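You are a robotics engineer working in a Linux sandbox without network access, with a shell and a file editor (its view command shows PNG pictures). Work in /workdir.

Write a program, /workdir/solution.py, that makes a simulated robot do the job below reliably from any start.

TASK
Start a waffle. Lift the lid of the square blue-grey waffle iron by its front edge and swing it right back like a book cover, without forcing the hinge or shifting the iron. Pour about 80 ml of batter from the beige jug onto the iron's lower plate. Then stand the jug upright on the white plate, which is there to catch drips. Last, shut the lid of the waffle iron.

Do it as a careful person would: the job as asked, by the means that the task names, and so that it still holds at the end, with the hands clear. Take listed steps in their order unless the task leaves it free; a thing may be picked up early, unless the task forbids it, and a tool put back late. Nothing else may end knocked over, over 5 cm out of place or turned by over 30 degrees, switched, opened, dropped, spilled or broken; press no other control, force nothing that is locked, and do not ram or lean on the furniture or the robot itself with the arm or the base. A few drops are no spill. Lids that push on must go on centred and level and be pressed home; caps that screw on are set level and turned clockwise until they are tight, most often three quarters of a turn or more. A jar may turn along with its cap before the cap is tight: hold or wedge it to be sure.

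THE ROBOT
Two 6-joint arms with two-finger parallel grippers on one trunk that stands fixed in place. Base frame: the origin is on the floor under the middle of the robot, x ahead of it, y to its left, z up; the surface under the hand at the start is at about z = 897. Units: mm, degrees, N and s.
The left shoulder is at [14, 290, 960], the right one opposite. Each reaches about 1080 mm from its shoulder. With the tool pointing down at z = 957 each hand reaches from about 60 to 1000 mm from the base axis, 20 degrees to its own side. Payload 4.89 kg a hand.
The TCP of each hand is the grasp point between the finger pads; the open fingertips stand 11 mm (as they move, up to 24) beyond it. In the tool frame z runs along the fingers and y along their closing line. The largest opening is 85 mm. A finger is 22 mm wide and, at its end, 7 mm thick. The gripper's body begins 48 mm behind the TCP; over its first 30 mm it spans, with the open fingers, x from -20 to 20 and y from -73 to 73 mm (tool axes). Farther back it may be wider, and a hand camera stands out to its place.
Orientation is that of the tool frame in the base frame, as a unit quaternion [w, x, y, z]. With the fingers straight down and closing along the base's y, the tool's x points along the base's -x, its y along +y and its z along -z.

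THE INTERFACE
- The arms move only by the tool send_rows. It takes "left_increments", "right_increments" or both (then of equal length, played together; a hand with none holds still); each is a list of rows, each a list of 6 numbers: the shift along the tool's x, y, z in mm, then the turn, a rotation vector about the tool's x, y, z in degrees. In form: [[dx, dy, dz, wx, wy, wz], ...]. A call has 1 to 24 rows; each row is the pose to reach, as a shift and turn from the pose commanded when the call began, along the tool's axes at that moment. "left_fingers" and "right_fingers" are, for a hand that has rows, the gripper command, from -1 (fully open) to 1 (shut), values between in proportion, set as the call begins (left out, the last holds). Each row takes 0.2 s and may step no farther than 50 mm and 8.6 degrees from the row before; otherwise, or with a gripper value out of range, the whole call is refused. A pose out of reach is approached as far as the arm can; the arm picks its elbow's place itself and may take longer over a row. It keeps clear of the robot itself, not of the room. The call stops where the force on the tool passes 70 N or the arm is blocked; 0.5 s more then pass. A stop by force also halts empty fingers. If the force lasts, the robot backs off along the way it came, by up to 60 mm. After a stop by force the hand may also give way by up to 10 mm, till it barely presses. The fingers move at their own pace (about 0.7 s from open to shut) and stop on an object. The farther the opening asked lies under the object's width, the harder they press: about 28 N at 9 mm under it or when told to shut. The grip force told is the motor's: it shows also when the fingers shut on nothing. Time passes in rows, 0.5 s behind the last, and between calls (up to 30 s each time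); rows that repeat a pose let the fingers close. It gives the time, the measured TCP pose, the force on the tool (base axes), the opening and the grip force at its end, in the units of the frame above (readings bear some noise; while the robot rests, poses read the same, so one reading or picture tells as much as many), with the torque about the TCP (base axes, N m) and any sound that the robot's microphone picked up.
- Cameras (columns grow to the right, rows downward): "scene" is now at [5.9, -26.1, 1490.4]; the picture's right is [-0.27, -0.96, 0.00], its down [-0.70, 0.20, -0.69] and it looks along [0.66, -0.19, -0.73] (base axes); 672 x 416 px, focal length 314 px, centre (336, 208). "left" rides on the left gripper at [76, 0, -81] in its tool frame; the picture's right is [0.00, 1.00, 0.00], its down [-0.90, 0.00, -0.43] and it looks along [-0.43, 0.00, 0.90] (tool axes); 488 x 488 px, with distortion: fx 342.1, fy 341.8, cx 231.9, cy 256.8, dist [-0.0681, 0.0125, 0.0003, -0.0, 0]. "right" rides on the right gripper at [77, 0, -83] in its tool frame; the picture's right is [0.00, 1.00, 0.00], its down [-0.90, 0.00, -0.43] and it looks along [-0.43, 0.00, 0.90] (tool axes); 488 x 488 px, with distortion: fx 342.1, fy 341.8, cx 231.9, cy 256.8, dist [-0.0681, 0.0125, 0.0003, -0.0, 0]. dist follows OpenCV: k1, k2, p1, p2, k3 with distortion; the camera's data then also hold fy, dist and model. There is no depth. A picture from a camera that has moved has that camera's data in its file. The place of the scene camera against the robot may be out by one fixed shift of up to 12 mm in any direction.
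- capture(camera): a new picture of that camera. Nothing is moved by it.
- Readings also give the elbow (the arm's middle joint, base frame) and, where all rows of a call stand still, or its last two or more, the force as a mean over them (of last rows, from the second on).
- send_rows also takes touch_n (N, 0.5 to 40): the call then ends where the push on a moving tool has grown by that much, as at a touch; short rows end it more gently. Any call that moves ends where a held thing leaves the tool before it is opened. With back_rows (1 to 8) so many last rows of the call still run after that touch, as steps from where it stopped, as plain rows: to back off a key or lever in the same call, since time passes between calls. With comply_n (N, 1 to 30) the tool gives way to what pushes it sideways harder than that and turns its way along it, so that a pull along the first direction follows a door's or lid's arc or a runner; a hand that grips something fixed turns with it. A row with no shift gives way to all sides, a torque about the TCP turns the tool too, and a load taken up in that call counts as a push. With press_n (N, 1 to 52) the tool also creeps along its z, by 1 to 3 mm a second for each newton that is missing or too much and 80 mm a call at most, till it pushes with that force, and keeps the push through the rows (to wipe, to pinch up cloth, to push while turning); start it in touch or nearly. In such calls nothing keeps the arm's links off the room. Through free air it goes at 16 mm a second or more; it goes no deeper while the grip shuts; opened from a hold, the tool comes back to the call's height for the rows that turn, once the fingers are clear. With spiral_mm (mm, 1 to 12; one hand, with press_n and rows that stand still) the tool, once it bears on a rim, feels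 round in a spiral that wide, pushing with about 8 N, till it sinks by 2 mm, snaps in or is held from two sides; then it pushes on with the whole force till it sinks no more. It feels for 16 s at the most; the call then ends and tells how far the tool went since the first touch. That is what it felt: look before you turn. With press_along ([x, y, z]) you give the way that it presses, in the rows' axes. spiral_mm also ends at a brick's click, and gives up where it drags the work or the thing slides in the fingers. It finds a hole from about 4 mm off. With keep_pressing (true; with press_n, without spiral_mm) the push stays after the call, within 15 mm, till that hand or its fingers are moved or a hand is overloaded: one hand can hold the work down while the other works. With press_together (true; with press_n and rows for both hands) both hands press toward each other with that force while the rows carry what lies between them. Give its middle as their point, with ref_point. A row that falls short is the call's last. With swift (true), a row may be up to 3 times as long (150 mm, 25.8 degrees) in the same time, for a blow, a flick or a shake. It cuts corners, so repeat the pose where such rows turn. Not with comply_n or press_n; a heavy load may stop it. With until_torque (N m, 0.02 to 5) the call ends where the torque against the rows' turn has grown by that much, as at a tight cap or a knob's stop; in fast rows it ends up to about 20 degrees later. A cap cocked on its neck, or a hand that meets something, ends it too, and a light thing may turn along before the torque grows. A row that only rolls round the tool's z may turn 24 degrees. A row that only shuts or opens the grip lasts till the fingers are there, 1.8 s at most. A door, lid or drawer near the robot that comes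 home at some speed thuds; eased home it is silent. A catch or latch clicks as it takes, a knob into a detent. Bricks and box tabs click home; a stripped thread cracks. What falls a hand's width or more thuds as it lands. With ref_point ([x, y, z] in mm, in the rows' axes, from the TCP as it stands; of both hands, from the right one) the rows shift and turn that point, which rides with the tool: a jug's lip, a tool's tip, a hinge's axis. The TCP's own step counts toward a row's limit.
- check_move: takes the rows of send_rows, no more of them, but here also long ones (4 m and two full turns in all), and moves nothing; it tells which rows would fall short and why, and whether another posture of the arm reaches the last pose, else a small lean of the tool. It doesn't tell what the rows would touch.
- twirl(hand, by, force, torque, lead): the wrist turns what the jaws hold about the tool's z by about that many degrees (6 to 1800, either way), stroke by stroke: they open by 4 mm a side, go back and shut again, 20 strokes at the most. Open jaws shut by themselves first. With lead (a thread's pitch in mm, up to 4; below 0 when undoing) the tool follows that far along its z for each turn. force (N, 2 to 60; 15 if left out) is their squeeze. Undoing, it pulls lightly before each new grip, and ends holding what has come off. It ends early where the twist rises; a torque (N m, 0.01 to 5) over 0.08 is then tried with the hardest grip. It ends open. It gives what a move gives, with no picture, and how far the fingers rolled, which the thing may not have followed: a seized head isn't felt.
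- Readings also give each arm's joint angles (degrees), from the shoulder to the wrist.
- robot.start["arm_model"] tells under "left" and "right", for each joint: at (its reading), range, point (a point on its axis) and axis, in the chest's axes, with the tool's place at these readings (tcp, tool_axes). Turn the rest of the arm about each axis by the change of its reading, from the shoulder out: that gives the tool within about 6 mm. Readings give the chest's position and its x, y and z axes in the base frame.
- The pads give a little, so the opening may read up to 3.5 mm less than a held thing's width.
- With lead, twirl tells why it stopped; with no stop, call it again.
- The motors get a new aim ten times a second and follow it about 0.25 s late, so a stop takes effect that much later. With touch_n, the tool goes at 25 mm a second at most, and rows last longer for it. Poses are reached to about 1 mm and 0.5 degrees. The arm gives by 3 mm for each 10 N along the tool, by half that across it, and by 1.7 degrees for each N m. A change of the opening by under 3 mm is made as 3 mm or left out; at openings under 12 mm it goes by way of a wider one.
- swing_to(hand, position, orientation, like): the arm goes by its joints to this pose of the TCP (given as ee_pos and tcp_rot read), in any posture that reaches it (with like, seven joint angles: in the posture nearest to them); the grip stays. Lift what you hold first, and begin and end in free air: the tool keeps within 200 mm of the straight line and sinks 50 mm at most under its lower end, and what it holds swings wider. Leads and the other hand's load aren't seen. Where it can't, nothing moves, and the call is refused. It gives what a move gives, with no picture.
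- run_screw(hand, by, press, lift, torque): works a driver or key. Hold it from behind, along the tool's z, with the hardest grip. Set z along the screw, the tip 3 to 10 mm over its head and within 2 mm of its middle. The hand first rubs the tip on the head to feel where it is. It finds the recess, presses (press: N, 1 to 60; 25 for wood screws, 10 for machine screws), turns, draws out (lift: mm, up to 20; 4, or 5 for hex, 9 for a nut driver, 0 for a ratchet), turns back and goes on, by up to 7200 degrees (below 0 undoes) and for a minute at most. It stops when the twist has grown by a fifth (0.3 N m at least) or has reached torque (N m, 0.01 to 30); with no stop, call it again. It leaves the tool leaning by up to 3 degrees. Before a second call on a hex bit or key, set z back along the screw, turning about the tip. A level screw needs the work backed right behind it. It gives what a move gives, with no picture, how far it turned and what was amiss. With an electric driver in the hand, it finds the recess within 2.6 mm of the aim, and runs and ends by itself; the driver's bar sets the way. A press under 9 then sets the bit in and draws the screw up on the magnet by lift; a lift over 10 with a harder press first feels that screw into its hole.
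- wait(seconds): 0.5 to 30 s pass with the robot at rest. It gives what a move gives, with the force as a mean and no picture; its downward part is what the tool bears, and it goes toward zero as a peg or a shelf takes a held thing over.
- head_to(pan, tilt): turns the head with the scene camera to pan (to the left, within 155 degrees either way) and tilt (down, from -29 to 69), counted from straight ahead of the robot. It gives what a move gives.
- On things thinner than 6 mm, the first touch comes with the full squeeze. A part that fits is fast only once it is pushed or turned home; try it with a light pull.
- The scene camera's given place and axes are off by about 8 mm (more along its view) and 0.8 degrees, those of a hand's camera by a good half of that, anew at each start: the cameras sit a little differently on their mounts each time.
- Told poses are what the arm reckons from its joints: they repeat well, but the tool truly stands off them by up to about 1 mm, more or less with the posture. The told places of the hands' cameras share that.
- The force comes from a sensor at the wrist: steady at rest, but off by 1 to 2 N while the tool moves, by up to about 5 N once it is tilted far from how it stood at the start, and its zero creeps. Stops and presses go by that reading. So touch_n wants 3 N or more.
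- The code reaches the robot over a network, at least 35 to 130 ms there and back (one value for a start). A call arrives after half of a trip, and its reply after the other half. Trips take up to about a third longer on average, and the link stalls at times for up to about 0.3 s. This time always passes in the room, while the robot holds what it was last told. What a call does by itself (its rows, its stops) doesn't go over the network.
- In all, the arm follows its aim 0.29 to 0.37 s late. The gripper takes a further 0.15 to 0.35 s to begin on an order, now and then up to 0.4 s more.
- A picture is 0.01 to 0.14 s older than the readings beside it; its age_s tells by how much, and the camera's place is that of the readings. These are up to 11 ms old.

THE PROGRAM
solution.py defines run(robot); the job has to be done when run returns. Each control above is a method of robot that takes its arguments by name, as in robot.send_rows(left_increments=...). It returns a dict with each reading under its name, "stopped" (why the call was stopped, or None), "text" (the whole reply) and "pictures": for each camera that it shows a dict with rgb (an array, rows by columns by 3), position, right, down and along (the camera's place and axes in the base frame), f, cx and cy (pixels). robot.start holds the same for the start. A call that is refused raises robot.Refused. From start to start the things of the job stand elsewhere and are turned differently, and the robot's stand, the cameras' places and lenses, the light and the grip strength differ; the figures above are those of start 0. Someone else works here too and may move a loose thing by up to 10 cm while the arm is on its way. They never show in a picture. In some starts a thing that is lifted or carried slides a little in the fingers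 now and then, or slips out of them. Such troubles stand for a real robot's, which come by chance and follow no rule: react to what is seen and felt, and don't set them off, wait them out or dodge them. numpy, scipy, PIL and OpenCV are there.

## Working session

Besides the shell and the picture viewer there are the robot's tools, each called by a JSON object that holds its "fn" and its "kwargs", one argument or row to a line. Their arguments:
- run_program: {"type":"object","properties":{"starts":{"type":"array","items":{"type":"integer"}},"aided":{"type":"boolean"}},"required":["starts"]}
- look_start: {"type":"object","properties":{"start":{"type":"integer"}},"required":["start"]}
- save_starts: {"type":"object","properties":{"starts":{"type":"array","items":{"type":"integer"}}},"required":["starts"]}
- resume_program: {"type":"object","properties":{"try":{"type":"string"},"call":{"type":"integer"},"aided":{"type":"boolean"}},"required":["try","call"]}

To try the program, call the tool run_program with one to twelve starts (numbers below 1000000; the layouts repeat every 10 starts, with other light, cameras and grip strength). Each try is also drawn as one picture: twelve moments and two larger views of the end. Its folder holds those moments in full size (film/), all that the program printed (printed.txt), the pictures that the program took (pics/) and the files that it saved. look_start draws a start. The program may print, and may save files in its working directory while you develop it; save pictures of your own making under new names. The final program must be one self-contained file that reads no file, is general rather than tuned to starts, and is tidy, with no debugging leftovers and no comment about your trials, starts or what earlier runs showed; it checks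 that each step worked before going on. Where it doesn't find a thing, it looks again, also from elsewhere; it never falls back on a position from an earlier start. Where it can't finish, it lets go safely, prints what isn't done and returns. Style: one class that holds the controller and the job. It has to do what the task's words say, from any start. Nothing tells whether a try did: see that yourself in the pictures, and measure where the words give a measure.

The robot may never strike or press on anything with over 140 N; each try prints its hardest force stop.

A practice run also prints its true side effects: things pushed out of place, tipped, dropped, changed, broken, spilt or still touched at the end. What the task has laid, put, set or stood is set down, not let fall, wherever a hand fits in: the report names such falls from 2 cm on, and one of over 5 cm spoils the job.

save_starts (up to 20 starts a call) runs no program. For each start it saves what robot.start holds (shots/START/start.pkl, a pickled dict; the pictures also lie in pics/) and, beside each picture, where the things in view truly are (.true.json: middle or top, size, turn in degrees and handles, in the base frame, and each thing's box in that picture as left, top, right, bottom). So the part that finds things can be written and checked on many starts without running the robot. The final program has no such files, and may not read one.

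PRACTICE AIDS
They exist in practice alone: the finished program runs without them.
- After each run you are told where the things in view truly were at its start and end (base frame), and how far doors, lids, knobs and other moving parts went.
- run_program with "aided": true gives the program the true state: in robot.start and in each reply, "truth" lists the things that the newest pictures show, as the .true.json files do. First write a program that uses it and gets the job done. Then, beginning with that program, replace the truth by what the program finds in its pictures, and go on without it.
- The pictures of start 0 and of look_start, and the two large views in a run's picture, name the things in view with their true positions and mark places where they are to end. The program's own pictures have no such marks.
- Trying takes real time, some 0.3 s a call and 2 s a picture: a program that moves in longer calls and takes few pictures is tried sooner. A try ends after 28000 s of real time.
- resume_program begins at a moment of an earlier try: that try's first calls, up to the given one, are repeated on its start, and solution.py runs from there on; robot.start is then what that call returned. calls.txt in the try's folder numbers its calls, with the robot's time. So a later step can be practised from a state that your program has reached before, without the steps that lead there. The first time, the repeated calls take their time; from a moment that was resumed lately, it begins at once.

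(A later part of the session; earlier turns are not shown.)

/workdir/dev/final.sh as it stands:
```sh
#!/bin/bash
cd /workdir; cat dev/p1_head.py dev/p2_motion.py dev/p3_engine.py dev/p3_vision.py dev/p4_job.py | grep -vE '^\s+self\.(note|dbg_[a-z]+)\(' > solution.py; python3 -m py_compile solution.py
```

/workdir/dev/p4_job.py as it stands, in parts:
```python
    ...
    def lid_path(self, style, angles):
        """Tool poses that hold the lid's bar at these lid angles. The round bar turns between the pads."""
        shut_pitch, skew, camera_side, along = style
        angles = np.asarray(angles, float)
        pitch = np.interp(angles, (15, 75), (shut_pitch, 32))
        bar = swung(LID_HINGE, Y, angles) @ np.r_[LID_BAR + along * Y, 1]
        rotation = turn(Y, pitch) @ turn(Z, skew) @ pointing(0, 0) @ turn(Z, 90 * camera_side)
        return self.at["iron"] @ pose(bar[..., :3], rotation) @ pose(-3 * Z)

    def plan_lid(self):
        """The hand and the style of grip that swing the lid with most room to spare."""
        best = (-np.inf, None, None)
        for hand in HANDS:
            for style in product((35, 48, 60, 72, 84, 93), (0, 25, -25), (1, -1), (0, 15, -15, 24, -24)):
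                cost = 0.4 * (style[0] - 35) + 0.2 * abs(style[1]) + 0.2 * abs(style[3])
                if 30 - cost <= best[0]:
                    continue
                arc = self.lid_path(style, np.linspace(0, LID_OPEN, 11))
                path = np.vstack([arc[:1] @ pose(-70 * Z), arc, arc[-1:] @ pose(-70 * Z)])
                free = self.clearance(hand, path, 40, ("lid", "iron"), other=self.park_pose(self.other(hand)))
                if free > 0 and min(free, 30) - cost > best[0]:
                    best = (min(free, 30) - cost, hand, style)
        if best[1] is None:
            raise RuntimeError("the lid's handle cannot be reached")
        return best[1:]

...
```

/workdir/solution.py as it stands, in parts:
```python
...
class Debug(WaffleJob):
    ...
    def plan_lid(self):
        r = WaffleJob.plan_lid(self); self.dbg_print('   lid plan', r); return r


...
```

```bash
cd /workdir; python3 - <<'EOF'
p='dev/p4_job.py'; s=open(p).read()
a='cost = 0.4 * (style[0] - 35) + 0.2 * abs(style[1]) + 0.2 * abs(style[3])'
assert s.count(a)==1
s=s.replace(a,'cost = 0.4 * (style[0] - 35) + 0.2 * abs(style[1]) + np.interp(abs(style[3]), (0, 15, 24), (0, 3, 25))')
a='''        """Tool poses that hold the lid's bar at these lid angles. The round bar turns between the pads."""'''
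assert s.count(a)==1
s=s.replace(a,'''        """Tool poses that hold the lid's bar at these lid angles. The round bar turns between the pads.

        The style is the hand's pitch at the shut lid, its skew, its camera's side and its place along the bar."""''')
open(p,'w').write(s)
EOF
python3 dev/fake.py 0 10 | grep -oE "lid [lr] \([^)]*\)" | tr '\n' ';'; echo; grep -h "lid plan" runs/026_start13*/log.txt | tr -d '\n' | sed 's/   lid plan//g'; dev/final.sh; awk 'length>120{print FILENAME": "FNR": "length": "$0}' solution.py; sed -n '/^    # -* the lid/,/^    # -* planning/p;/^    # -* pouring/,$p' solution.py | head -220
```

```text
lid l (35, 0, 1, 0);lid r (48, 0, -1, -15);lid l (35, 0, 1, 0);lid l (60, 0, -1, 0);lid l (35, 0, 1, 0);lid l (60, 0, -1, -15);lid l (35, 0, 1, 0);lid r (48, 0, -1, -15);lid l (35, 0, 1, 0);lid l (60, 0, -1, 0);lid l (35, 0, 1, 0);lid l (48, 25, 1, -15);lid l (35, 0, 1, 0);lid l (60, 0, -1, 0);lid l (35, 0, 1, 0);lid r (48, 0, -1, -15);lid l (35, 0, 1, 15);lid l (60, 0, -1, -15);lid l (35, 0, 1, 0);lid l (60, 0, -1, 0);
 ('left', (35, 0, 1, 0)) ('right', (48, 0, -1, -15)) ('left', (35, 0, 1, 0)) ('left', (60, 0, -1, 0)) ('left', (35, 0, 1, 0)) ('left', (60, 0, -1, -15)) ('left', (35, 0, 1, 0)) ('left', (48, 25, -1, 0)) ('left', (35, 0, 1, 0)) ('left', (60, 0, -1, 0)) ('left', (35, 0, 1, 0)) ('left', (48, 25, 1, -15)) ('left', (35, 0, 1, 0)) ('left', (60, 0, -1, 0)) ('left', (35, 0, 1, 0)) ('right', (48, 0, -1, -15)) ('left', (35, 0, 1, 15)) ('left', (60, 0, -1, -15)) ('left', (35, 0, 1, 0)) ('left', (60, 0, -1, 0))    # ------------------------------------------------------------------ the lid

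    def lid_path(self, style, angles):
        """Tool poses that hold the lid's bar at these lid angles. The round bar turns between the pads.

        The style is the hand's pitch at the shut lid, its skew, its camera's side and its place along the bar."""
        shut_pitch, skew, camera_side, along = style
        angles = np.asarray(angles, float)
        pitch = np.interp(angles, (15, 75), (shut_pitch, 32))
        bar = swung(LID_HINGE, Y, angles) @ np.r_[LID_BAR + along * Y, 1]
        rotation = turn(Y, pitch) @ turn(Z, skew) @ pointing(0, 0) @ turn(Z, 90 * camera_side)
        return self.at["iron"] @ pose(bar[..., :3], rotation) @ pose(-3 * Z)

    def plan_lid(self):
        """The hand and the style of grip that swing the lid with most room to spare."""
        best = (-np.inf, None, None)
        for hand in HANDS:
            for style in product((35, 48, 60, 72, 84, 93), (0, 25, -25), (1, -1), (0, 15, -15, 24, -24)):
                cost = 0.4 * (style[0] - 35) + 0.2 * abs(style[1]) + np.interp(abs(style[3]), (0, 15, 24), (0, 3, 25))
                if 30 - cost <= best[0]:
                    continue
                arc = self.lid_path(style, np.linspace(0, LID_OPEN, 11))
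                path = np.vstack([arc[:1] @ pose(-70 * Z), arc, arc[-1:] @ pose(-70 * Z)])
                free = self.clearance(hand, path, 40, ("lid", "iron"), other=self.park_pose(self.other(hand)))
                if free > 0 and min(free, 30) - cost > best[0]:
                    best = (min(free, 30) - cost, hand, style)
        if best[1] is None:
            raise RuntimeError("the lid's handle cannot be reached")
        return best[1:]

    def take_lid(self):
        """Close a hand on the lid's bar. Returns the hand, the style of its grip and its force reading without load."""
        for attempt in range(4):
            hand, style = self.plan_lid()
            self.park(self.other(hand))
            self.travel(hand, self.lid_path(style, self.lid_angle) @ pose(-70 * Z), width=42)
            if self.confirm_lid(hand) or attempt > 0:
                goal = self.lid_path(style, self.lid_angle)
                self.drive(hand, straight(self.tool(hand), goal @ pose(-45 * Z), 15)[1:])
                if not self.follow(hand, straight(self.tool(hand), goal, 5)[1:], touch_n=6):
                    self.pause(0.5)
                    zero = self.force(hand)
                    self.set_fingers(hand, 0)
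                    if 11 < self.width(hand) < 20:
                        return hand, style, zero
                self.back_off(hand, 42)
            self.locate("iron")
        raise RuntimeError("the lid's handle could not be gripped")

    def back_off(self, hand, width, distance=70):
        """Open the fingers and draw them straight back."""
        self.set_fingers(hand, width)
        here = self.tool(hand)
        self.follow(hand, straight(here, here @ pose(-distance * Z), 10)[1:])

    def force(self, hand):
        return np.array(self.state.get(hand + "_mean force", self.state[hand + "_contact_force"]), float)

    def lead_lid(self, hand, style, end, zero):
        """Lead the gripped lid to an angle in short arcs, giving way to any pull towards or away from the hinge."""
        axes, offset, step = self.at["iron"][:3, :3], np.zeros(3), 2.0
        shares = np.array([0.2, 0.4, 0.6, 0.8, 1, 1, 1])
        while abs(end - self.lid_angle) > 0.1:
            radial = axes @ turn(Y, self.lid_angle) @ unit(LID_BAR - LID_HINGE)
            force = self.force(hand) - zero
            if np.linalg.norm(force) > 25 or self.width(hand) < 8:
                return None
            step = min(1.3 * step, 6) if abs(force @ radial) < 4 else 3
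            angles = self.lid_angle + shares * np.clip(end - self.lid_angle, -step, step)
            change = np.clip(0.18 * (force @ radial), -2, 2) * radial + 0.1 * (force @ axes[:, 1]) * axes[:, 1]
            path = pose(offset + shares[:, None] * change) @ self.lid_path(style, angles)
            if self.follow(hand, path, bound=True):
                return None
            self.lid_angle, offset = angles[-1], offset + change
        return offset

    def swing_lid(self, opening):
        """Open or shut the lid, and see that it stays so."""
        for _ in range(3):
            hand, style, zero = self.take_lid()
            near, end = (94.0, 98.0) if opening else (5.0, -4.0)
            offset = self.lead_lid(hand, style, near, zero)
            if offset is not None:
                creep = np.linspace(near, end, 25)[1:]
                self.follow(hand, pose(offset) @ self.lid_path(style, creep), bound=True, touch_n=4)
                self.lid_angle = max(end, 0.0)
            self.back_off(hand, 34)
            if not self.confirm_lid(hand):
                self.locate("iron")
            if self.lid_angle > 95 if opening else self.lid_angle < 1.5:
                return
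        raise RuntimeError(f"the lid stands at {self.lid_angle:.0f} degrees")

    # ------------------------------------------------------------------ planning for the jug
    # ------------------------------------------------------------------ pouring

    def gauge(self):
        """Show the jug to the other hand's camera. Returns the ml in it and renews the knowledge of the grip."""
        watcher, (place, view) = self.other(self.holder), self.plan_gauging()
        self.bring(place)
        self.travel(watcher, view, width=85)
        levels = []
        try:
            for height in (0, 12, 24, 36, 48):
                if height and self.clearance(watcher, pose(height * Z) @ view, 85) > 0:
                    self.follow(watcher, straight(self.tool(watcher), pose(height * Z) @ view, 12)[1:])
                level = self.read_level(watcher)
                levels += [] if level is None else [level]
                if len(levels) > 2 or len(levels) == 2 and np.ptp(levels) < 1:
                    break
        finally:
            self.park(watcher)
        if not levels:
            raise RuntimeError("the batter's level cannot be read")
        return self.volume_below(np.median(levels))

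    @staticmethod
    def volume_below(level):
        """The ml in the upright jug at a level above its foot."""
        low, high = np.interp((JUG_FLOOR, level), (JUG_FLOOR, JUG_HEIGHT), JUG_BORE)
        return np.pi * (level - JUG_FLOOR) * (low * low + low * high + high * high) / 3000

    @staticmethod
    def tilt_that_keeps(volume):
        """The tilt at which just this many ml stay behind the lip."""
        tilts = np.arange(88.0, 0, -0.5)
        z = np.linspace(JUG_FLOOR, JUG_HEIGHT, 200)
        radius = np.interp(z, (JUG_FLOOR, JUG_HEIGHT), JUG_BORE)
        shore = np.clip((JUG_LIP[0] - (JUG_LIP[2] - z) / np.tan(np.radians(tilts))[:, None]) / radius, -1, 1)
        area = radius ** 2 * (np.arccos(shore) - shore * np.sqrt(1 - shore ** 2))
        return float(np.interp(volume, area.mean(1) * (JUG_HEIGHT - JUG_FLOOR) / 1000, tilts))

    def pour_once(self, onset, tilt):
        """Tilt the jug over the pan, slowly from where the batter reaches the lip, let it run, and right the jug."""
        hand, dry = self.holder, min(onset, tilt) - 10
        if not FIRM_DEPTH[0] < apply(np.linalg.inv(self.grip), [JUG_BEND])[0, 2] < FIRM_DEPTH[1]:
            raise InterruptedError
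        merit, azimuth = self.plan_pour(hand, self.grip, self.aim[hand])
        if merit < 0:
            raise RuntimeError("the pan cannot be reached with the jug")
        self.bring(self.pour_path(self.grip, azimuth, 0)[0])
        self.carry(self.pour_path(self.grip, azimuth, dry * eased(12)))
        try:
            aim = dry
            for share in (0.4, 0.7, 1, 1, 1, 1):
                last, aim = aim, dry + share * (tilt - dry) - np.interp(self.width(hand), *JUG_SAG)
                self.carry(self.pour_path(self.grip, azimuth, np.linspace(last, aim, 9)[1:]))
        finally:
            self.drive(hand, self.pour_path(self.grip, azimuth, lean(self.frame("jug")) - 25 * eased(10)))
        self.check_width()
        self.carry(self.pour_path(self.grip, azimuth, (aim - 25) * (1 - eased(12))))

    def pour(self):
        """Pour the portion in a first, short helping and then the rest, gauging the jug in between."""
        left = self.gauge()
        self.full = self.full or left
        self.inspect_iron(0)
        self.park(self.other(self.holder))
        share, excess = 0.55, 0.65
        for _ in range(6):
            missing = PORTION_ML - (self.full - left)
            if missing < 8:
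                return print(f"Poured {self.full - left:.0f} ml.")
            tilt = self.tilt_that_keeps(left - share * missing) + excess
            self.pour_once(self.tilt_that_keeps(left), tilt)
            before, left = left, self.gauge()
            share = 1.0 if before - left > 5 else share
            excess += np.clip((tilt - self.tilt_that_keeps(left) - excess) / 2, -2, 1.5)
        raise RuntimeError(f"only {self.full - left:.0f} ml came out")

    # ------------------------------------------------------------------ the job

    def lower_onto_plate(self):
        """Hold the jug over the plate, see that the plate is there, and set the jug down."""
        hand = self.holder
        for _ in range(4):
            free, T = self.plan_placing(hand, self.grip, self.aim[hand])
            if free < 0:
                break
            self.bring(self.raised(T, self.grip))
            self.bring(pose(70 * Z) @ T)
            plate, spot = self.at["plate"], T @ np.linalg.inv(self.grip)
            self.locate("plate")
            self.park(self.other(hand))
            shift = self.at["plate"][:3, 3] - plate[:3, 3]
            if np.linalg.norm(shift) < 25:
                T = self.upright(self.grip, spot[:3, 3] + shift, heading(T[:3, 2])) @ self.grip
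                self.bring(pose(16 * Z) @ T)
                return self.set_down(T)
            self.bring(self.raised(T, self.grip))
        raise RuntimeError("the plate cannot be reached with the jug")

    def place_jug(self):
        """Stand the jug on the plate, and see that it stands there."""
        for _ in range(3):
            self.with_jug(self.lower_onto_plate)
            for hand in HANDS:
                self.set_wrist(hand, STEEP)
            self.locate("jug")
            self.locate("plate")
            if np.linalg.norm((self.at["jug"] - self.at["plate"])[:2, 3]) < 25:
                return
        raise RuntimeError("the jug does not stand on the plate")

    def withdraw(self):
        """Put down the jug if it is still held, and take the hands out of the way."""
        if self.holder:
            self.set_aside()
        for hand in HANDS:
            if self.width(hand) < 25:
                self.back_off(hand, 34)
            self.park(hand)

    def run(self):
        steps = [("find the iron, the jug and the plate", self.survey),
                 ("open the lid", lambda: self.swing_lid(True)),
                 ("pour the batter", lambda: self.with_jug(self.pour)),
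                 ("stand the jug on the plate", self.place_jug),
                 ("shut the lid", lambda: self.swing_lid(False))]
        try:
```

```bash
cd /workdir; grep -h "inspect iron" runs/026*/log.txt runs/022*/printed.txt runs/020*/printed.txt | awk '$5>50{print $4}' | sort -n | tr '\n' ' '; echo; grep -c "inspect iron" runs/026*/log.txt | cut -d: -f2 | tr '\n' ' '; sed -i 's/^        self.inspect_iron(0)$/        self.locate("iron")/' dev/p4_job.py; (python3 dev/fake.py 1000 1130 > /tmp/f1.txt &  python3 dev/fake.py 0 140 > /tmp/f2.txt; wait); grep -c . /tmp/f1.txt /tmp/f2.txt; grep -h FAIL /tmp/f1.txt /tmp/f2.txt | cut -c1-260
```

```text
0.65 0.67 0.7 0.71 0.71 0.72 0.73 0.74 0.74 0.74 0.74 0.74 0.74 0.74 0.74 0.74 0.75 0.75 0.75 0.75 0.75 0.76 0.76 0.76 0.76 0.76 0.76 0.76 0.76 0.76 0.76 0.77 0.77 0.77 0.78 0.78 0.78 0.78 0.78 0.79 
2 2 2 2 4 2 2 2 2 2 2 2 /tmp/f1.txt:130
/tmp/f2.txt:140
```

```bash
cd /workdir; dev/final.sh; awk 'length>120{print FILENAME": "FNR": "length": "$0}' solution.py; grep -nE "dbg|note\(|truth|open\(|pickle|print" solution.py; cp solution.py dev/final_1.py; tail -22 solution.py
```

```text
1173:                print("The jug slid in the fingers; it is put down and gripped anew.")
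1245:                return print(f"Poured {self.full - left:.0f} ml.")
1307:            print(f"Stopped, as {trouble}. Not done: {'; '.join(name for name, _ in steps)}.")
1311:            print(f"Not done: taking the hands away ({trouble}).")
            self.set_aside()
        for hand in HANDS:
            if self.width(hand) < 25:
                self.back_off(hand, 34)
            self.park(hand)

    def run(self):
        steps = [("find the iron, the jug and the plate", self.survey),
                 ("open the lid", lambda: self.swing_lid(True)),
                 ("pour the batter", lambda: self.with_jug(self.pour)),
                 ("stand the jug on the plate", self.place_jug),
                 ("shut the lid", lambda: self.swing_lid(False))]
        try:
            while steps:
                steps[0][1]()
                steps.pop(0)
        except (RuntimeError, self.robot.Refused) as trouble:
            print(f"Stopped, as {trouble}. Not done: {'; '.join(name for name, _ in steps)}.")
        try:
            self.withdraw()
        except (RuntimeError, self.robot.Refused) as trouble:
            print(f"Not done: taking the hands away ({trouble}).")
```

{"fn": "run_program", "kwargs": {
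  "starts": [200,311,422,533,644,755,866,977,1088,2199,3304,4409],
  "aided": false
}}

```text
start 200: the program ran to its end; ended at 390 s after 172 calls; force stops 0; side effects: none; picture: runs/028_start200/film.png
truly, at the start (base frame, mm): waffle iron lid middle [716.0, 50.0, 979.0], turned to -0.0 degrees (shut 0.0, open 100.0); batter jug middle [538.0, -257.0, 957.0], turned -100.0 degrees; waffle iron middle [711.0, 50.0, 929.0], turned -90.0 degrees; side plate middle [490.0, 150.0, 908.0], turned 90.0 degrees; citrus press ram middle [720.0, -280.0, 1161.0], slid to -0.0 (shut 0.0, open 70.0)
truly, at the end (base frame, mm): waffle iron lid middle [716.0, 50.0, 979.0], turned to -0.0 degrees (shut 0.0, open 100.0); batter jug middle [472.0, 166.0, 965.0], turned -43.0 degrees; waffle iron middle [711.0, 50.0, 929.0], turned -90.0 degrees; side plate middle [490.0, 150.0, 908.0], turned 90.0 degrees; soda bottle cap middle [660.0, -685.0, 1110.0], turned 90.0 degrees; gas button middle [710.0, -560.0, 1289.0], slid to -0.0 (shut 0.0, open 5.0); soda maker head middle [716.0, -560.0, 1262.0], slid to 0.5 (shut 0.0, open 110.0); sandwich middle [477.0, 419.0, 931.0], turned -90.0 degrees; soda bottle middle [660.0, -685.0, 1006.0], turned 90.0 degrees; sandwich board middle [480.0, 419.0, 903.0], turned -90.0 degrees
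truly, parts that move: waffle iron lid turns from 0 (shut) to 100 (open) degrees: -0 at the start, -0 to 98.3 on the way, -0 at the end; citrus press ram slides from 0 (shut) to 70 (open) mm: -0 at the start, -0 to -0 on the way, -0 at the end; gas button slides from 0 (shut) to 5 (open) mm: -0 at the start, -0 to -0 on the way, -0 at the end; soda maker head slides from 0 (shut) to 110 (open) mm: 0.5 at the start, 0.5 to 0.5 on the way, 0.5 at the end; sandwich press lid turns from 0 (shut) to 100 (open) degrees: -0 at the start, -0 to -0 on the way, -0 at the end; waffle iron switch turns from -25 (shut) to 25 (open) degrees: -25 at the start, -25 to -25 on the way, -25 at the end; sandwich press switch turns from -7 (shut) to 7 (open) degrees: -7 at the start, -7 to -7 on the way, -7 at the end; citrus press lever turns from 0 (shut) to 90 (open) degrees: -0 at the start, -0 to -0 on the way, -0 at the end
Poured 81 ml.

start 311: the program ran to its end; ended at 414 s after 173 calls; force stops 0; side effects: none; picture: runs/028_start311/film.png
truly, at the start (base frame, mm): waffle iron lid middle [766.0, 100.0, 979.0], turned to -0.0 degrees (shut 0.0, open 100.0); batter jug middle [477.0, -96.0, 957.0], turned -106.0 degrees; waffle iron middle [761.0, 100.0, 929.0], turned -90.0 degrees; side plate middle [505.0, 223.0, 908.0], turned -6.0 degrees; citrus press ram middle [770.0, -230.0, 1161.0], slid to -0.0 (shut 0.0, open 70.0)
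truly, at the end (base frame, mm): waffle iron lid middle [766.0, 100.0, 979.0], turned to -0.0 degrees (shut 0.0, open 100.0); batter jug middle [508.0, 244.0, 965.0], turned -90.0 degrees; waffle iron middle [761.0, 100.0, 929.0], turned -90.0 degrees; side plate middle [505.0, 223.0, 908.0], turned -6.0 degrees; sandwich middle [527.0, 469.0, 931.0], turned -90.0 degrees; soda bottle cap middle [710.0, -635.0, 1110.0], turned 90.0 degrees; sandwich board middle [530.0, 469.0, 903.0], turned -90.0 degrees
truly, parts that move: waffle iron lid turns from 0 (shut) to 100 (open) degrees: -0 at the start, -0 to 98.2 on the way, -0 at the end; citrus press ram slides from 0 (shut) to 70 (open) mm: -0 at the start, -0 to -0 on the way, -0 at the end; sandwich press switch turns from -7 (shut) to 7 (open) degrees: -7 at the start, -7 to -7 on the way, -7 at the end; citrus press lever turns from 0 (shut) to 90 (open) degrees: -0 at the start, -0 to -0 on the way, -0 at the end; waffle iron switch turns from -25 (shut) to 25 (open) degrees: -25 at the start, -25 to -25 on the way, -25 at the end; sandwich press lid turns from 0 (shut) to 100 (open) degrees: -0 at the start, -0 to -0 on the way, -0 at the end; tableware top drawer slides from 0 (shut) to 440 (open) mm: 0 at the start, 0 to 0 on the way, 0 at the end; gas button slides from 0 (shut) to 5 (open) mm: -0 at the start, -0 to -0 on the way, -0 at the end
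Poured 81 ml.

start 422: the program ran to its end; ended at 370 s after 161 calls; force stops 0; side effects: none; picture: runs/028_start422/film.png
truly, at the start (base frame, mm): waffle iron lid middle [766.0, 0.0, 979.0], turned to -0.0 degrees (shut 0.0, open 100.0); batter jug middle [546.0, -129.0, 957.0], turned -61.0 degrees; waffle iron middle [761.0, 0.0, 929.0], turned -90.0 degrees; side plate middle [518.0, 93.0, 908.0], turned -84.0 degrees
truly, at the end (base frame, mm): waffle iron lid middle [766.0, 0.0, 979.0], turned to -0.0 degrees (shut 0.0, open 100.0); batter jug middle [506.0, 110.0, 965.0], turned -57.0 degrees; waffle iron middle [761.0, 0.0, 929.0], turned -90.0 degrees; side plate middle [518.0, 93.0, 908.0], turned -84.0 degrees; soda bottle cap middle [710.0, -735.0, 1110.0], turned 90.0 degrees; gas button middle [760.0, -610.0, 1289.0], slid to -0.0 (shut 0.0, open 5.0); bread board middle [530.0, 758.0, 903.0], turned -90.0 degrees; soda maker head middle [766.0, -610.0, 1262.0], slid to 0.5 (shut 0.0, open 110.0)
truly, parts that move: waffle iron lid turns from 0 (shut) to 100 (open) degrees: -0 at the start, -0 to 98.4 on the way, -0 at the end; gas button slides from 0 (shut) to 5 (open) mm: -0 at the start, -0 to -0 on the way, -0 at the end; soda maker head slides from 0 (shut) to 110 (open) mm: 0.5 at the start, 0.5 to 0.5 on the way, 0.5 at the end; citrus press ram slides from 0 (shut) to 70 (open) mm: -0 at the start, -0 to -0 on the way, -0 at the end; sandwich press switch turns from -7 (shut) to 7 (open) degrees: -7 at the start, -7 to -7 on the way, -7 at the end; sandwich press lid turns from 0 (shut) to 100 (open) degrees: -0 at the start, -0 to -0 on the way, -0 at the end; waffle iron switch turns from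 -25 (shut) to 25 (open) degrees: -25 at the start, -25 to -25 on the way, -25 at the end; citrus press lever turns from 0 (shut) to 90 (open) degrees: -0 at the start, -0 to -0 on the way, -0 at the end
Poured 82 ml.

start 533: the program ran to its end; ended at 455 s after 184 calls; force stops 0; side effects: none; picture: runs/028_start533/film.png
truly, at the start (base frame, mm): waffle iron lid middle [716.0, 50.0, 979.0], turned to -0.0 degrees (shut 0.0, open 100.0); batter jug middle [462.0, -125.0, 957.0], turned -102.0 degrees; waffle iron middle [711.0, 50.0, 929.0], turned -90.0 degrees; side plate middle [490.0, 150.0, 908.0], turned 90.0 degrees; citrus press ram middle [720.0, -280.0, 1161.0], slid to -0.0 (shut 0.0, open 70.0)
truly, at the end (base frame, mm): waffle iron lid middle [716.0, 50.0, 979.0], turned to -0.0 degrees (shut 0.0, open 100.0); batter jug middle [486.0, 173.0, 965.0], turned -91.0 degrees; waffle iron middle [711.0, 50.0, 929.0], turned -90.0 degrees; side plate middle [490.0, 150.0, 908.0], turned 90.0 degrees; soda bottle cap middle [660.0, -685.0, 1110.0], turned 90.0 degrees; gas button middle [710.0, -560.0, 1289.0], slid to -0.0 (shut 0.0, open 5.0); soda maker head middle [716.0, -560.0, 1262.0], slid to 0.5 (shut 0.0, open 110.0); sandwich middle [477.0, 419.0, 931.0], turned -90.0 degrees; soda bottle middle [660.0, -685.0, 1006.0], turned 90.0 degrees; sandwich board middle [480.0, 419.0, 903.0], turned -90.0 degrees
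truly, parts that move: waffle iron lid turns from 0 (shut) to 100 (open) degrees: -0 at the start, -0 to 97.5 on the way, -0 at the end; citrus press ram slides from 0 (shut) to 70 (open) mm: -0 at the start, -0 to -0 on the way, -0 at the end; soda maker head slides from 0 (shut) to 110 (open) mm: 0.5 at the start, 0.5 to 0.5 on the way, 0.5 at the end; gas button slides from 0 (shut) to 5 (open) mm: -0 at the start, -0 to -0 on the way, -0 at the end; sandwich press switch turns from -7 (shut) to 7 (open) degrees: -7 at the start, -7 to -7 on the way, -7 at the end; citrus press lever turns from 0 (shut) to 90 (open) degrees: -0 at the start, -0 to -0 on the way, -0 at the end; sandwich press lid turns from 0 (shut) to 100 (open) degrees: -0 at the start, -0 to -0 on the way, -0 at the end; waffle iron switch turns from -25 (shut) to 25 (open) degrees: -25 at the start, -25 to -25 on the way, -25 at the end
Poured 76 ml.

start 644: the program ran to its end; ended at 482 s after 214 calls; force stops 0; side effects: none; picture: runs/028_start644/film.png
truly, at the start (base frame, mm): waffle iron lid middle [716.0, 100.0, 979.0], turned to -0.0 degrees (shut 0.0, open 100.0); batter jug middle [503.0, -185.0, 957.0], turned 122.0 degrees; waffle iron middle [711.0, 100.0, 929.0], turned -90.0 degrees; side plate middle [455.0, 222.0, 908.0], turned 87.0 degrees; citrus press ram middle [720.0, -230.0, 1161.0], slid to -0.0 (shut 0.0, open 70.0)
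truly, at the end (base frame, mm): waffle iron lid middle [716.0, 100.0, 979.0], turned to -0.0 degrees (shut 0.0, open 100.0); batter jug middle [472.0, 216.0, 965.0], turned 152.0 degrees; waffle iron middle [711.0, 100.0, 929.0], turned -90.0 degrees; side plate middle [455.0, 222.0, 908.0], turned 87.0 degrees; soda bottle cap middle [660.0, -635.0, 1110.0], turned 90.0 degrees; sandwich middle [477.0, 469.0, 931.0], turned -90.0 degrees; gas button middle [710.0, -510.0, 1289.0], slid to -0.0 (shut 0.0, open 5.0); soda maker head middle [716.0, -510.0, 1262.0], slid to 0.5 (shut 0.0, open 110.0); sandwich board middle [480.0, 469.0, 903.0], turned -90.0 degrees; soda bottle middle [660.0, -635.0, 1006.0], turned 90.0 degrees
truly, parts that move: waffle iron lid turns from 0 (shut) to 100 (open) degrees: -0 at the start, -0 to 98 on the way, -0 at the end; citrus press ram slides from 0 (shut) to 70 (open) mm: -0 at the start, -0 to -0 on the way, -0 at the end; gas button slides from 0 (shut) to 5 (open) mm: -0 at the start, -0 to -0 on the way, -0 at the end; soda maker head slides from 0 (shut) to 110 (open) mm: 0.5 at the start, 0.5 to 0.5 on the way, 0.5 at the end; waffle iron switch turns from -25 (shut) to 25 (open) degrees: -25 at the start, -25 to -25 on the way, -25 at the end; sandwich press switch turns from -7 (shut) to 7 (open) degrees: -7 at the start, -7 to -7 on the way, -7 at the end; citrus press lever turns from 0 (shut) to 90 (open) degrees: -0 at the start, -0 to -0 on the way, -0 at the end; sandwich press lid turns from 0 (shut) to 100 (open) degrees: -0 at the start, -0 to -0 on the way, -0 at the end
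The jug slid in the fingers; it is put down and gripped anew.
Poured 76 ml.

start 755: the program ran to its end; ended at 393 s after 164 calls; force stops 0; side effects: none; picture: runs/028_start755/film.png
truly, at the start (base frame, mm): waffle iron lid middle [716.0, 100.0, 979.0], turned to -0.0 degrees (shut 0.0, open 100.0); batter jug middle [495.0, -238.0, 957.0], turned 101.0 degrees; waffle iron middle [711.0, 100.0, 929.0], turned -90.0 degrees; side plate middle [456.0, 169.0, 908.0], turned -180.0 degrees; citrus press ram middle [720.0, -230.0, 1161.0], slid to -0.0 (shut 0.0, open 70.0)
truly, at the end (base frame, mm): waffle iron lid middle [716.0, 100.0, 979.0], turned to -0.0 degrees (shut 0.0, open 100.0); batter jug middle [477.0, 168.0, 965.0], turned 174.0 degrees; waffle iron middle [711.0, 100.0, 929.0], turned -90.0 degrees; side plate middle [456.0, 169.0, 908.0], turned -180.0 degrees; soda bottle cap middle [660.0, -635.0, 1110.0], turned 90.0 degrees; sandwich middle [477.0, 469.0, 931.0], turned -90.0 degrees; gas button middle [710.0, -510.0, 1289.0], slid to -0.0 (shut 0.0, open 5.0); soda maker head middle [716.0, -510.0, 1262.0], slid to 0.5 (shut 0.0, open 110.0); sandwich board middle [480.0, 469.0, 903.0], turned -90.0 degrees; soda bottle middle [660.0, -635.0, 1006.0], turned 90.0 degrees
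truly, parts that move: waffle iron lid turns from 0 (shut) to 100 (open) degrees: -0 at the start, -0 to 97.5 on the way, -0 at the end; citrus press ram slides from 0 (shut) to 70 (open) mm: -0 at the start, -0 to -0 on the way, -0 at the end; gas button slides from 0 (shut) to 5 (open) mm: -0 at the start, -0 to -0 on the way, -0 at the end; soda maker head slides from 0 (shut) to 110 (open) mm: 0.5 at the start, 0.5 to 0.5 on the way, 0.5 at the end; citrus press lever turns from 0 (shut) to 90 (open) degrees: -0 at the start, -0 to -0 on the way, -0 at the end; waffle iron switch turns from -25 (shut) to 25 (open) degrees: -25 at the start, -25 to -25 on the way, -25 at the end; sandwich press lid turns from 0 (shut) to 100 (open) degrees: -0 at the start, -0 to -0 on the way, -0 at the end; sandwich press switch turns from -7 (shut) to 7 (open) degrees: -7 at the start, -7 to -7 on the way, -7 at the end
Poured 77 ml.

start 866: the program ran to its end; ended at 379 s after 160 calls; force stops 0; side effects: none; picture: runs/028_start866/film.png
truly, at the start (base frame, mm): waffle iron lid middle [716.0, 100.0, 979.0], turned to -0.0 degrees (shut 0.0, open 100.0); batter jug middle [519.0, -97.0, 957.0], turned 14.0 degrees; waffle iron middle [711.0, 100.0, 929.0], turned -90.0 degrees; side plate middle [458.0, 221.0, 908.0], turned 98.0 degrees; citrus press ram middle [720.0, -230.0, 1161.0], slid to -0.0 (shut 0.0, open 70.0)
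truly, at the end (base frame, mm): waffle iron lid middle [716.0, 100.0, 979.0], turned to -0.0 degrees (shut 0.0, open 100.0); batter jug middle [454.0, 201.0, 965.0], turned 77.0 degrees; waffle iron middle [711.0, 100.0, 929.0], turned -90.0 degrees; side plate middle [458.0, 221.0, 908.0], turned 98.0 degrees; soda bottle cap middle [660.0, -635.0, 1110.0], turned 90.0 degrees; sandwich middle [477.0, 469.0, 931.0], turned -90.0 degrees; gas button middle [710.0, -510.0, 1289.0], slid to -0.0 (shut 0.0, open 5.0); soda maker head middle [716.0, -510.0, 1262.0], slid to 0.5 (shut 0.0, open 110.0); sandwich board middle [480.0, 469.0, 903.0], turned -90.0 degrees; soda bottle middle [660.0, -635.0, 1006.0], turned 90.0 degrees
truly, parts that move: waffle iron lid turns from 0 (shut) to 100 (open) degrees: -0 at the start, -0 to 98.4 on the way, -0 at the end; citrus press ram slides from 0 (shut) to 70 (open) mm: -0 at the start, -0 to -0 on the way, -0 at the end; gas button slides from 0 (shut) to 5 (open) mm: -0 at the start, -0 to -0 on the way, -0 at the end; soda maker head slides from 0 (shut) to 110 (open) mm: 0.5 at the start, 0.5 to 0.5 on the way, 0.5 at the end; waffle iron switch turns from -25 (shut) to 25 (open) degrees: -25 at the start, -25 to -25 on the way, -25 at the end; sandwich press switch turns from -7 (shut) to 7 (open) degrees: -7 at the start, -7 to -7 on the way, -7 at the end; sandwich press lid turns from 0 (shut) to 100 (open) degrees: -0 at the start, -0 to -0 on the way, -0 at the end; citrus press lever turns from 0 (shut) to 90 (open) degrees: -0 at the start, -0 to -0 on the way, -0 at the end
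Poured 83 ml.

start 977: the program ran to its end; ended at 435 s after 179 calls; force stops 0; side effects: none; picture: runs/028_start977/film.png
truly, at the start (base frame, mm): waffle iron lid middle [716.0, 0.0, 979.0], turned to -0.0 degrees (shut 0.0, open 100.0); batter jug middle [456.0, -114.0, 957.0], turned -10.0 degrees; waffle iron middle [711.0, 0.0, 929.0], turned -90.0 degrees; side plate middle [490.0, 100.0, 908.0], turned 90.0 degrees; citrus press ram middle [720.0, -330.0, 1161.0], slid to -0.0 (shut 0.0, open 70.0)
truly, at the end (base frame, mm): waffle iron lid middle [716.0, 0.0, 979.0], turned to -0.0 degrees (shut 0.0, open 100.0); batter jug middle [473.0, 89.0, 965.0], turned 45.0 degrees; waffle iron middle [711.0, 0.0, 929.0], turned -90.0 degrees; side plate middle [490.0, 100.0, 908.0], turned 90.0 degrees; gas button middle [710.0, -610.0, 1289.0], slid to -0.0 (shut 0.0, open 5.0); soda bottle cap middle [660.0, -735.0, 1110.0], turned 90.0 degrees; soda maker head middle [716.0, -610.0, 1262.0], slid to 0.5 (shut 0.0, open 110.0); bread board middle [480.0, 758.0, 903.0], turned -90.0 degrees; sandwich middle [477.0, 369.0, 931.0], turned -90.0 degrees
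truly, parts that move: waffle iron lid turns from 0 (shut) to 100 (open) degrees: -0 at the start, -0 to 98.1 on the way, -0 at the end; citrus press ram slides from 0 (shut) to 70 (open) mm: -0 at the start, -0 to -0 on the way, -0 at the end; gas button slides from 0 (shut) to 5 (open) mm: -0 at the start, -0 to -0 on the way, -0 at the end; soda maker head slides from 0 (shut) to 110 (open) mm: 0.5 at the start, 0.5 to 0.5 on the way, 0.5 at the end; waffle iron switch turns from -25 (shut) to 25 (open) degrees: -25 at the start, -25 to -25 on the way, -25 at the end; sandwich press switch turns from -7 (shut) to 7 (open) degrees: -7 at the start, -7 to -7 on the way, -7 at the end; citrus press lever turns from 0 (shut) to 90 (open) degrees: -0 at the start, -0 to -0 on the way, -0 at the end; sandwich press lid turns from 0 (shut) to 100 (open) degrees: -0 at the start, -0 to -0 on the way, -0 at the end
Poured 78 ml.

start 1088: the program ran to its end; ended at 398 s after 168 calls; force stops 0; side effects: none; picture: runs/028_start1088/film.png
truly, at the start (base frame, mm): waffle iron lid middle [766.0, 50.0, 979.0], turned to -0.0 degrees (shut 0.0, open 100.0); batter jug middle [509.0, -70.0, 957.0], turned -120.0 degrees; waffle iron middle [761.0, 50.0, 929.0], turned -90.0 degrees; side plate middle [540.0, 150.0, 908.0], turned 90.0 degrees
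truly, at the end (base frame, mm): waffle iron lid middle [766.0, 50.0, 979.0], turned to -0.0 degrees (shut 0.0, open 100.0); batter jug middle [532.0, 173.0, 965.0], turned -77.0 degrees; waffle iron middle [761.0, 50.0, 929.0], turned -90.0 degrees; side plate middle [540.0, 150.0, 908.0], turned 90.0 degrees; soda bottle cap middle [710.0, -685.0, 1110.0], turned 90.0 degrees; sandwich middle [527.0, 419.0, 931.0], turned -90.0 degrees; gas button middle [760.0, -560.0, 1289.0], slid to -0.0 (shut 0.0, open 5.0); soda maker head middle [766.0, -560.0, 1262.0], slid to 0.5 (shut 0.0, open 110.0)
truly, parts that move: waffle iron lid turns from 0 (shut) to 100 (open) degrees: -0 at the start, -0 to 97.7 on the way, -0 at the end; gas button slides from 0 (shut) to 5 (open) mm: -0 at the start, -0 to -0 on the way, -0 at the end; citrus press ram slides from 0 (shut) to 70 (open) mm: -0 at the start, -0 to -0 on the way, -0 at the end; sandwich press switch turns from -7 (shut) to 7 (open) degrees: -7 at the start, -7 to -7 on the way, -7 at the end; citrus press lever turns from 0 (shut) to 90 (open) degrees: -0 at the start, -0 to -0 on the way, -0 at the end; waffle iron switch turns from -25 (shut) to 25 (open) degrees: -25 at the start, -25 to -25 on the way, -25 at the end; sandwich press lid turns from 0 (shut) to 100 (open) degrees: -0 at the start, -0 to -0 on the way, -0 at the end; tableware top drawer slides from 0 (shut) to 440 (open) mm: 0 at the start, 0 to 0 on the way, 0 at the end
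Poured 74 ml.

start 2199: the program ran to its end; ended at 386 s after 174 calls; force stops 0; side effects: none; picture: runs/028_start2199/film.png
truly, at the start (base frame, mm): waffle iron lid middle [766.0, 100.0, 979.0], turned to -0.0 degrees (shut 0.0, open 100.0); batter jug middle [501.0, -47.0, 957.0], turned -130.0 degrees; waffle iron middle [761.0, 100.0, 929.0], turned -90.0 degrees; side plate middle [516.0, 246.0, 908.0], turned 5.0 degrees
truly, at the end (base frame, mm): waffle iron lid middle [766.0, 100.0, 979.0], turned to -0.0 degrees (shut 0.0, open 100.0); batter jug middle [510.0, 268.0, 965.0], turned -75.0 degrees; waffle iron middle [761.0, 100.0, 929.0], turned -90.0 degrees; side plate middle [516.0, 246.0, 908.0], turned 5.0 degrees; sandwich middle [527.0, 469.0, 931.0], turned -90.0 degrees; soda bottle cap middle [710.0, -635.0, 1110.0], turned 90.0 degrees; sandwich board middle [530.0, 469.0, 903.0], turned -90.0 degrees
truly, parts that move: waffle iron lid turns from 0 (shut) to 100 (open) degrees: -0 at the start, -0 to 98.1 on the way, -0 at the end; waffle iron switch turns from -25 (shut) to 25 (open) degrees: -25 at the start, -25 to -25 on the way, -25 at the end; citrus press ram slides from 0 (shut) to 70 (open) mm: -0 at the start, -0 to -0 on the way, -0 at the end; sandwich press switch turns from -7 (shut) to 7 (open) degrees: -7 at the start, -7 to -7 on the way, -7 at the end; sandwich press lid turns from 0 (shut) to 100 (open) degrees: -0 at the start, -0 to -0 on the way, -0 at the end; citrus press lever turns from 0 (shut) to 90 (open) degrees: -0 at the start, -0 to -0 on the way, -0 at the end; tableware top drawer slides from 0 (shut) to 440 (open) mm: 0 at the start, 0 to 0 on the way, 0 at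 the end; toaster browning dial turns from 0 (shut) to 250 (open) degrees: 100 at the start, 100 to 100 on the way, 100 at the end
Poured 74 ml.

start 3304: the program ran to its end; ended at 381 s after 166 calls; force stops 0; side effects: none; picture: runs/028_start3304/film.png
truly, at the start (base frame, mm): waffle iron lid middle [716.0, 100.0, 979.0], turned to -0.0 degrees (shut 0.0, open 100.0); batter jug middle [503.0, -185.0, 957.0], turned 122.0 degrees; waffle iron middle [711.0, 100.0, 929.0], turned -90.0 degrees; side plate middle [455.0, 222.0, 908.0], turned 87.0 degrees; citrus press ram middle [720.0, -230.0, 1161.0], slid to -0.0 (shut 0.0, open 70.0)
truly, at the end (base frame, mm): waffle iron lid middle [716.0, 100.0, 979.0], turned to -0.0 degrees (shut 0.0, open 100.0); batter jug middle [473.0, 215.0, 965.0], turned 160.0 degrees; waffle iron middle [711.0, 100.0, 929.0], turned -90.0 degrees; side plate middle [455.0, 222.0, 908.0], turned 87.0 degrees; soda bottle cap middle [660.0, -635.0, 1110.0], turned 90.0 degrees; sandwich middle [477.0, 469.0, 931.0], turned -90.0 degrees; gas button middle [710.0, -510.0, 1289.0], slid to -0.0 (shut 0.0, open 5.0); soda maker head middle [716.0, -510.0, 1262.0], slid to 0.5 (shut 0.0, open 110.0); sandwich board middle [480.0, 469.0, 903.0], turned -90.0 degrees; soda bottle middle [660.0, -635.0, 1006.0], turned 90.0 degrees
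truly, parts that move: waffle iron lid turns from 0 (shut) to 100 (open) degrees: -0 at the start, -0 to 97.6 on the way, -0 at the end; citrus press ram slides from 0 (shut) to 70 (open) mm: -0 at the start, -0 to -0 on the way, -0 at the end; soda maker head slides from 0 (shut) to 110 (open) mm: 0.5 at the start, 0.5 to 0.5 on the way, 0.5 at the end; gas button slides from 0 (shut) to 5 (open) mm: -0 at the start, -0 to -0 on the way, -0 at the end; sandwich press switch turns from -7 (shut) to 7 (open) degrees: -7 at the start, -7 to -7 on the way, -7 at the end; sandwich press lid turns from 0 (shut) to 100 (open) degrees: -0 at the start, -0 to -0 on the way, -0 at the end; waffle iron switch turns from -25 (shut) to 25 (open) degrees: -25 at the start, -25 to -25 on the way, -25 at the end; citrus press lever turns from 0 (shut) to 90 (open) degrees: -0 at the start, -0 to -0 on the way, -0 at the end
Poured 78 ml.

start 4409: the program ran to its end; ended at 394 s after 169 calls; force stops 0; side effects: none; picture: runs/028_start4409/film.png
truly, at the start (base frame, mm): waffle iron lid middle [766.0, 100.0, 979.0], turned to -0.0 degrees (shut 0.0, open 100.0); batter jug middle [501.0, -47.0, 957.0], turned -130.0 degrees; waffle iron middle [761.0, 100.0, 929.0], turned -90.0 degrees; side plate middle [516.0, 246.0, 908.0], turned 5.0 degrees; citrus press ram middle [770.0, -230.0, 1161.0], slid to -0.0 (shut 0.0, open 70.0)
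truly, at the end (base frame, mm): waffle iron lid middle [766.0, 100.0, 979.0], turned to -0.0 degrees (shut 0.0, open 100.0); batter jug middle [512.0, 266.0, 965.0], turned -76.0 degrees; waffle iron middle [761.0, 100.0, 929.0], turned -90.0 degrees; side plate middle [516.0, 246.0, 908.0], turned 5.0 degrees; soda bottle cap middle [710.0, -635.0, 1110.0], turned 90.0 degrees; sandwich middle [527.0, 469.0, 931.0], turned -90.0 degrees; sandwich board middle [530.0, 469.0, 903.0], turned -90.0 degrees
truly, parts that move: waffle iron lid turns from 0 (shut) to 100 (open) degrees: -0 at the start, -0 to 98.3 on the way, -0 at the end; citrus press ram slides from 0 (shut) to 70 (open) mm: -0 at the start, -0 to -0 on the way, -0 at the end; sandwich press switch turns from -7 (shut) to 7 (open) degrees: -7 at the start, -7 to -7 on the way, -7 at the end; sandwich press lid turns from 0 (shut) to 100 (open) degrees: -0 at the start, -0 to -0 on the way, -0 at the end; citrus press lever turns from 0 (shut) to 90 (open) degrees: -0 at the start, -0 to -0 on the way, -0 at the end; waffle iron switch turns from -25 (shut) to 25 (open) degrees: -25 at the start, -25 to -25 on the way, -25 at the end; tableware top drawer slides from 0 (shut) to 440 (open) mm: 0 at the start, 0 to 0 on the way, 0 at the end; gas button slides from 0 (shut) to 5 (open) mm: -0 at the start, -0 to -0 on the way, -0 at the end
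Poured 77 ml.
```

```bash
cd /workdir; cmp solution.py dev/final_1.py && cmp solution.py runs/028_start200/solution.py && echo same; cat > dev/ends.py <<'EOF'
import sys,glob,json,cv2,numpy as np
A=[];B=[]
for r in sorted(glob.glob(sys.argv[1]),key=lambda r:int(r.split('start')[1])):
    f=sorted(glob.glob(r+'/film/*.png'))[-1]; im=cv2.imread(f); h,w=im.shape[:2]
    im=cv2.resize(im[int(h*.22):int(h*.76),int(w*.2):int(w*.66)],(400,294),interpolation=cv2.INTER_CUBIC)
    cv2.putText(im,r[5:],(3,14),0,.5,(0,255,255),1); A.append(im)
    p=sorted(x for x in glob.glob(r+'/pics/*.png') if 'scene' not in x)
    im=cv2.resize(cv2.imread(p[-2]),(330,330),interpolation=cv2.INTER_AREA)
    cv2.putText(im,r[5:],(3,14),0,.5,(0,255,255),1); B.append(im)
for L,n in ((A,'v'),(B,'v1')):
    while len(L)%4: L.append(0*L[0])
    cv2.imwrite(f'dev/{n}.png',np.vstack([np.hstack(L[i:i+4]) for i in range(0,len(L),4)]))
EOF
python3 dev/ends.py 'runs/028*'
```

```text
same
```

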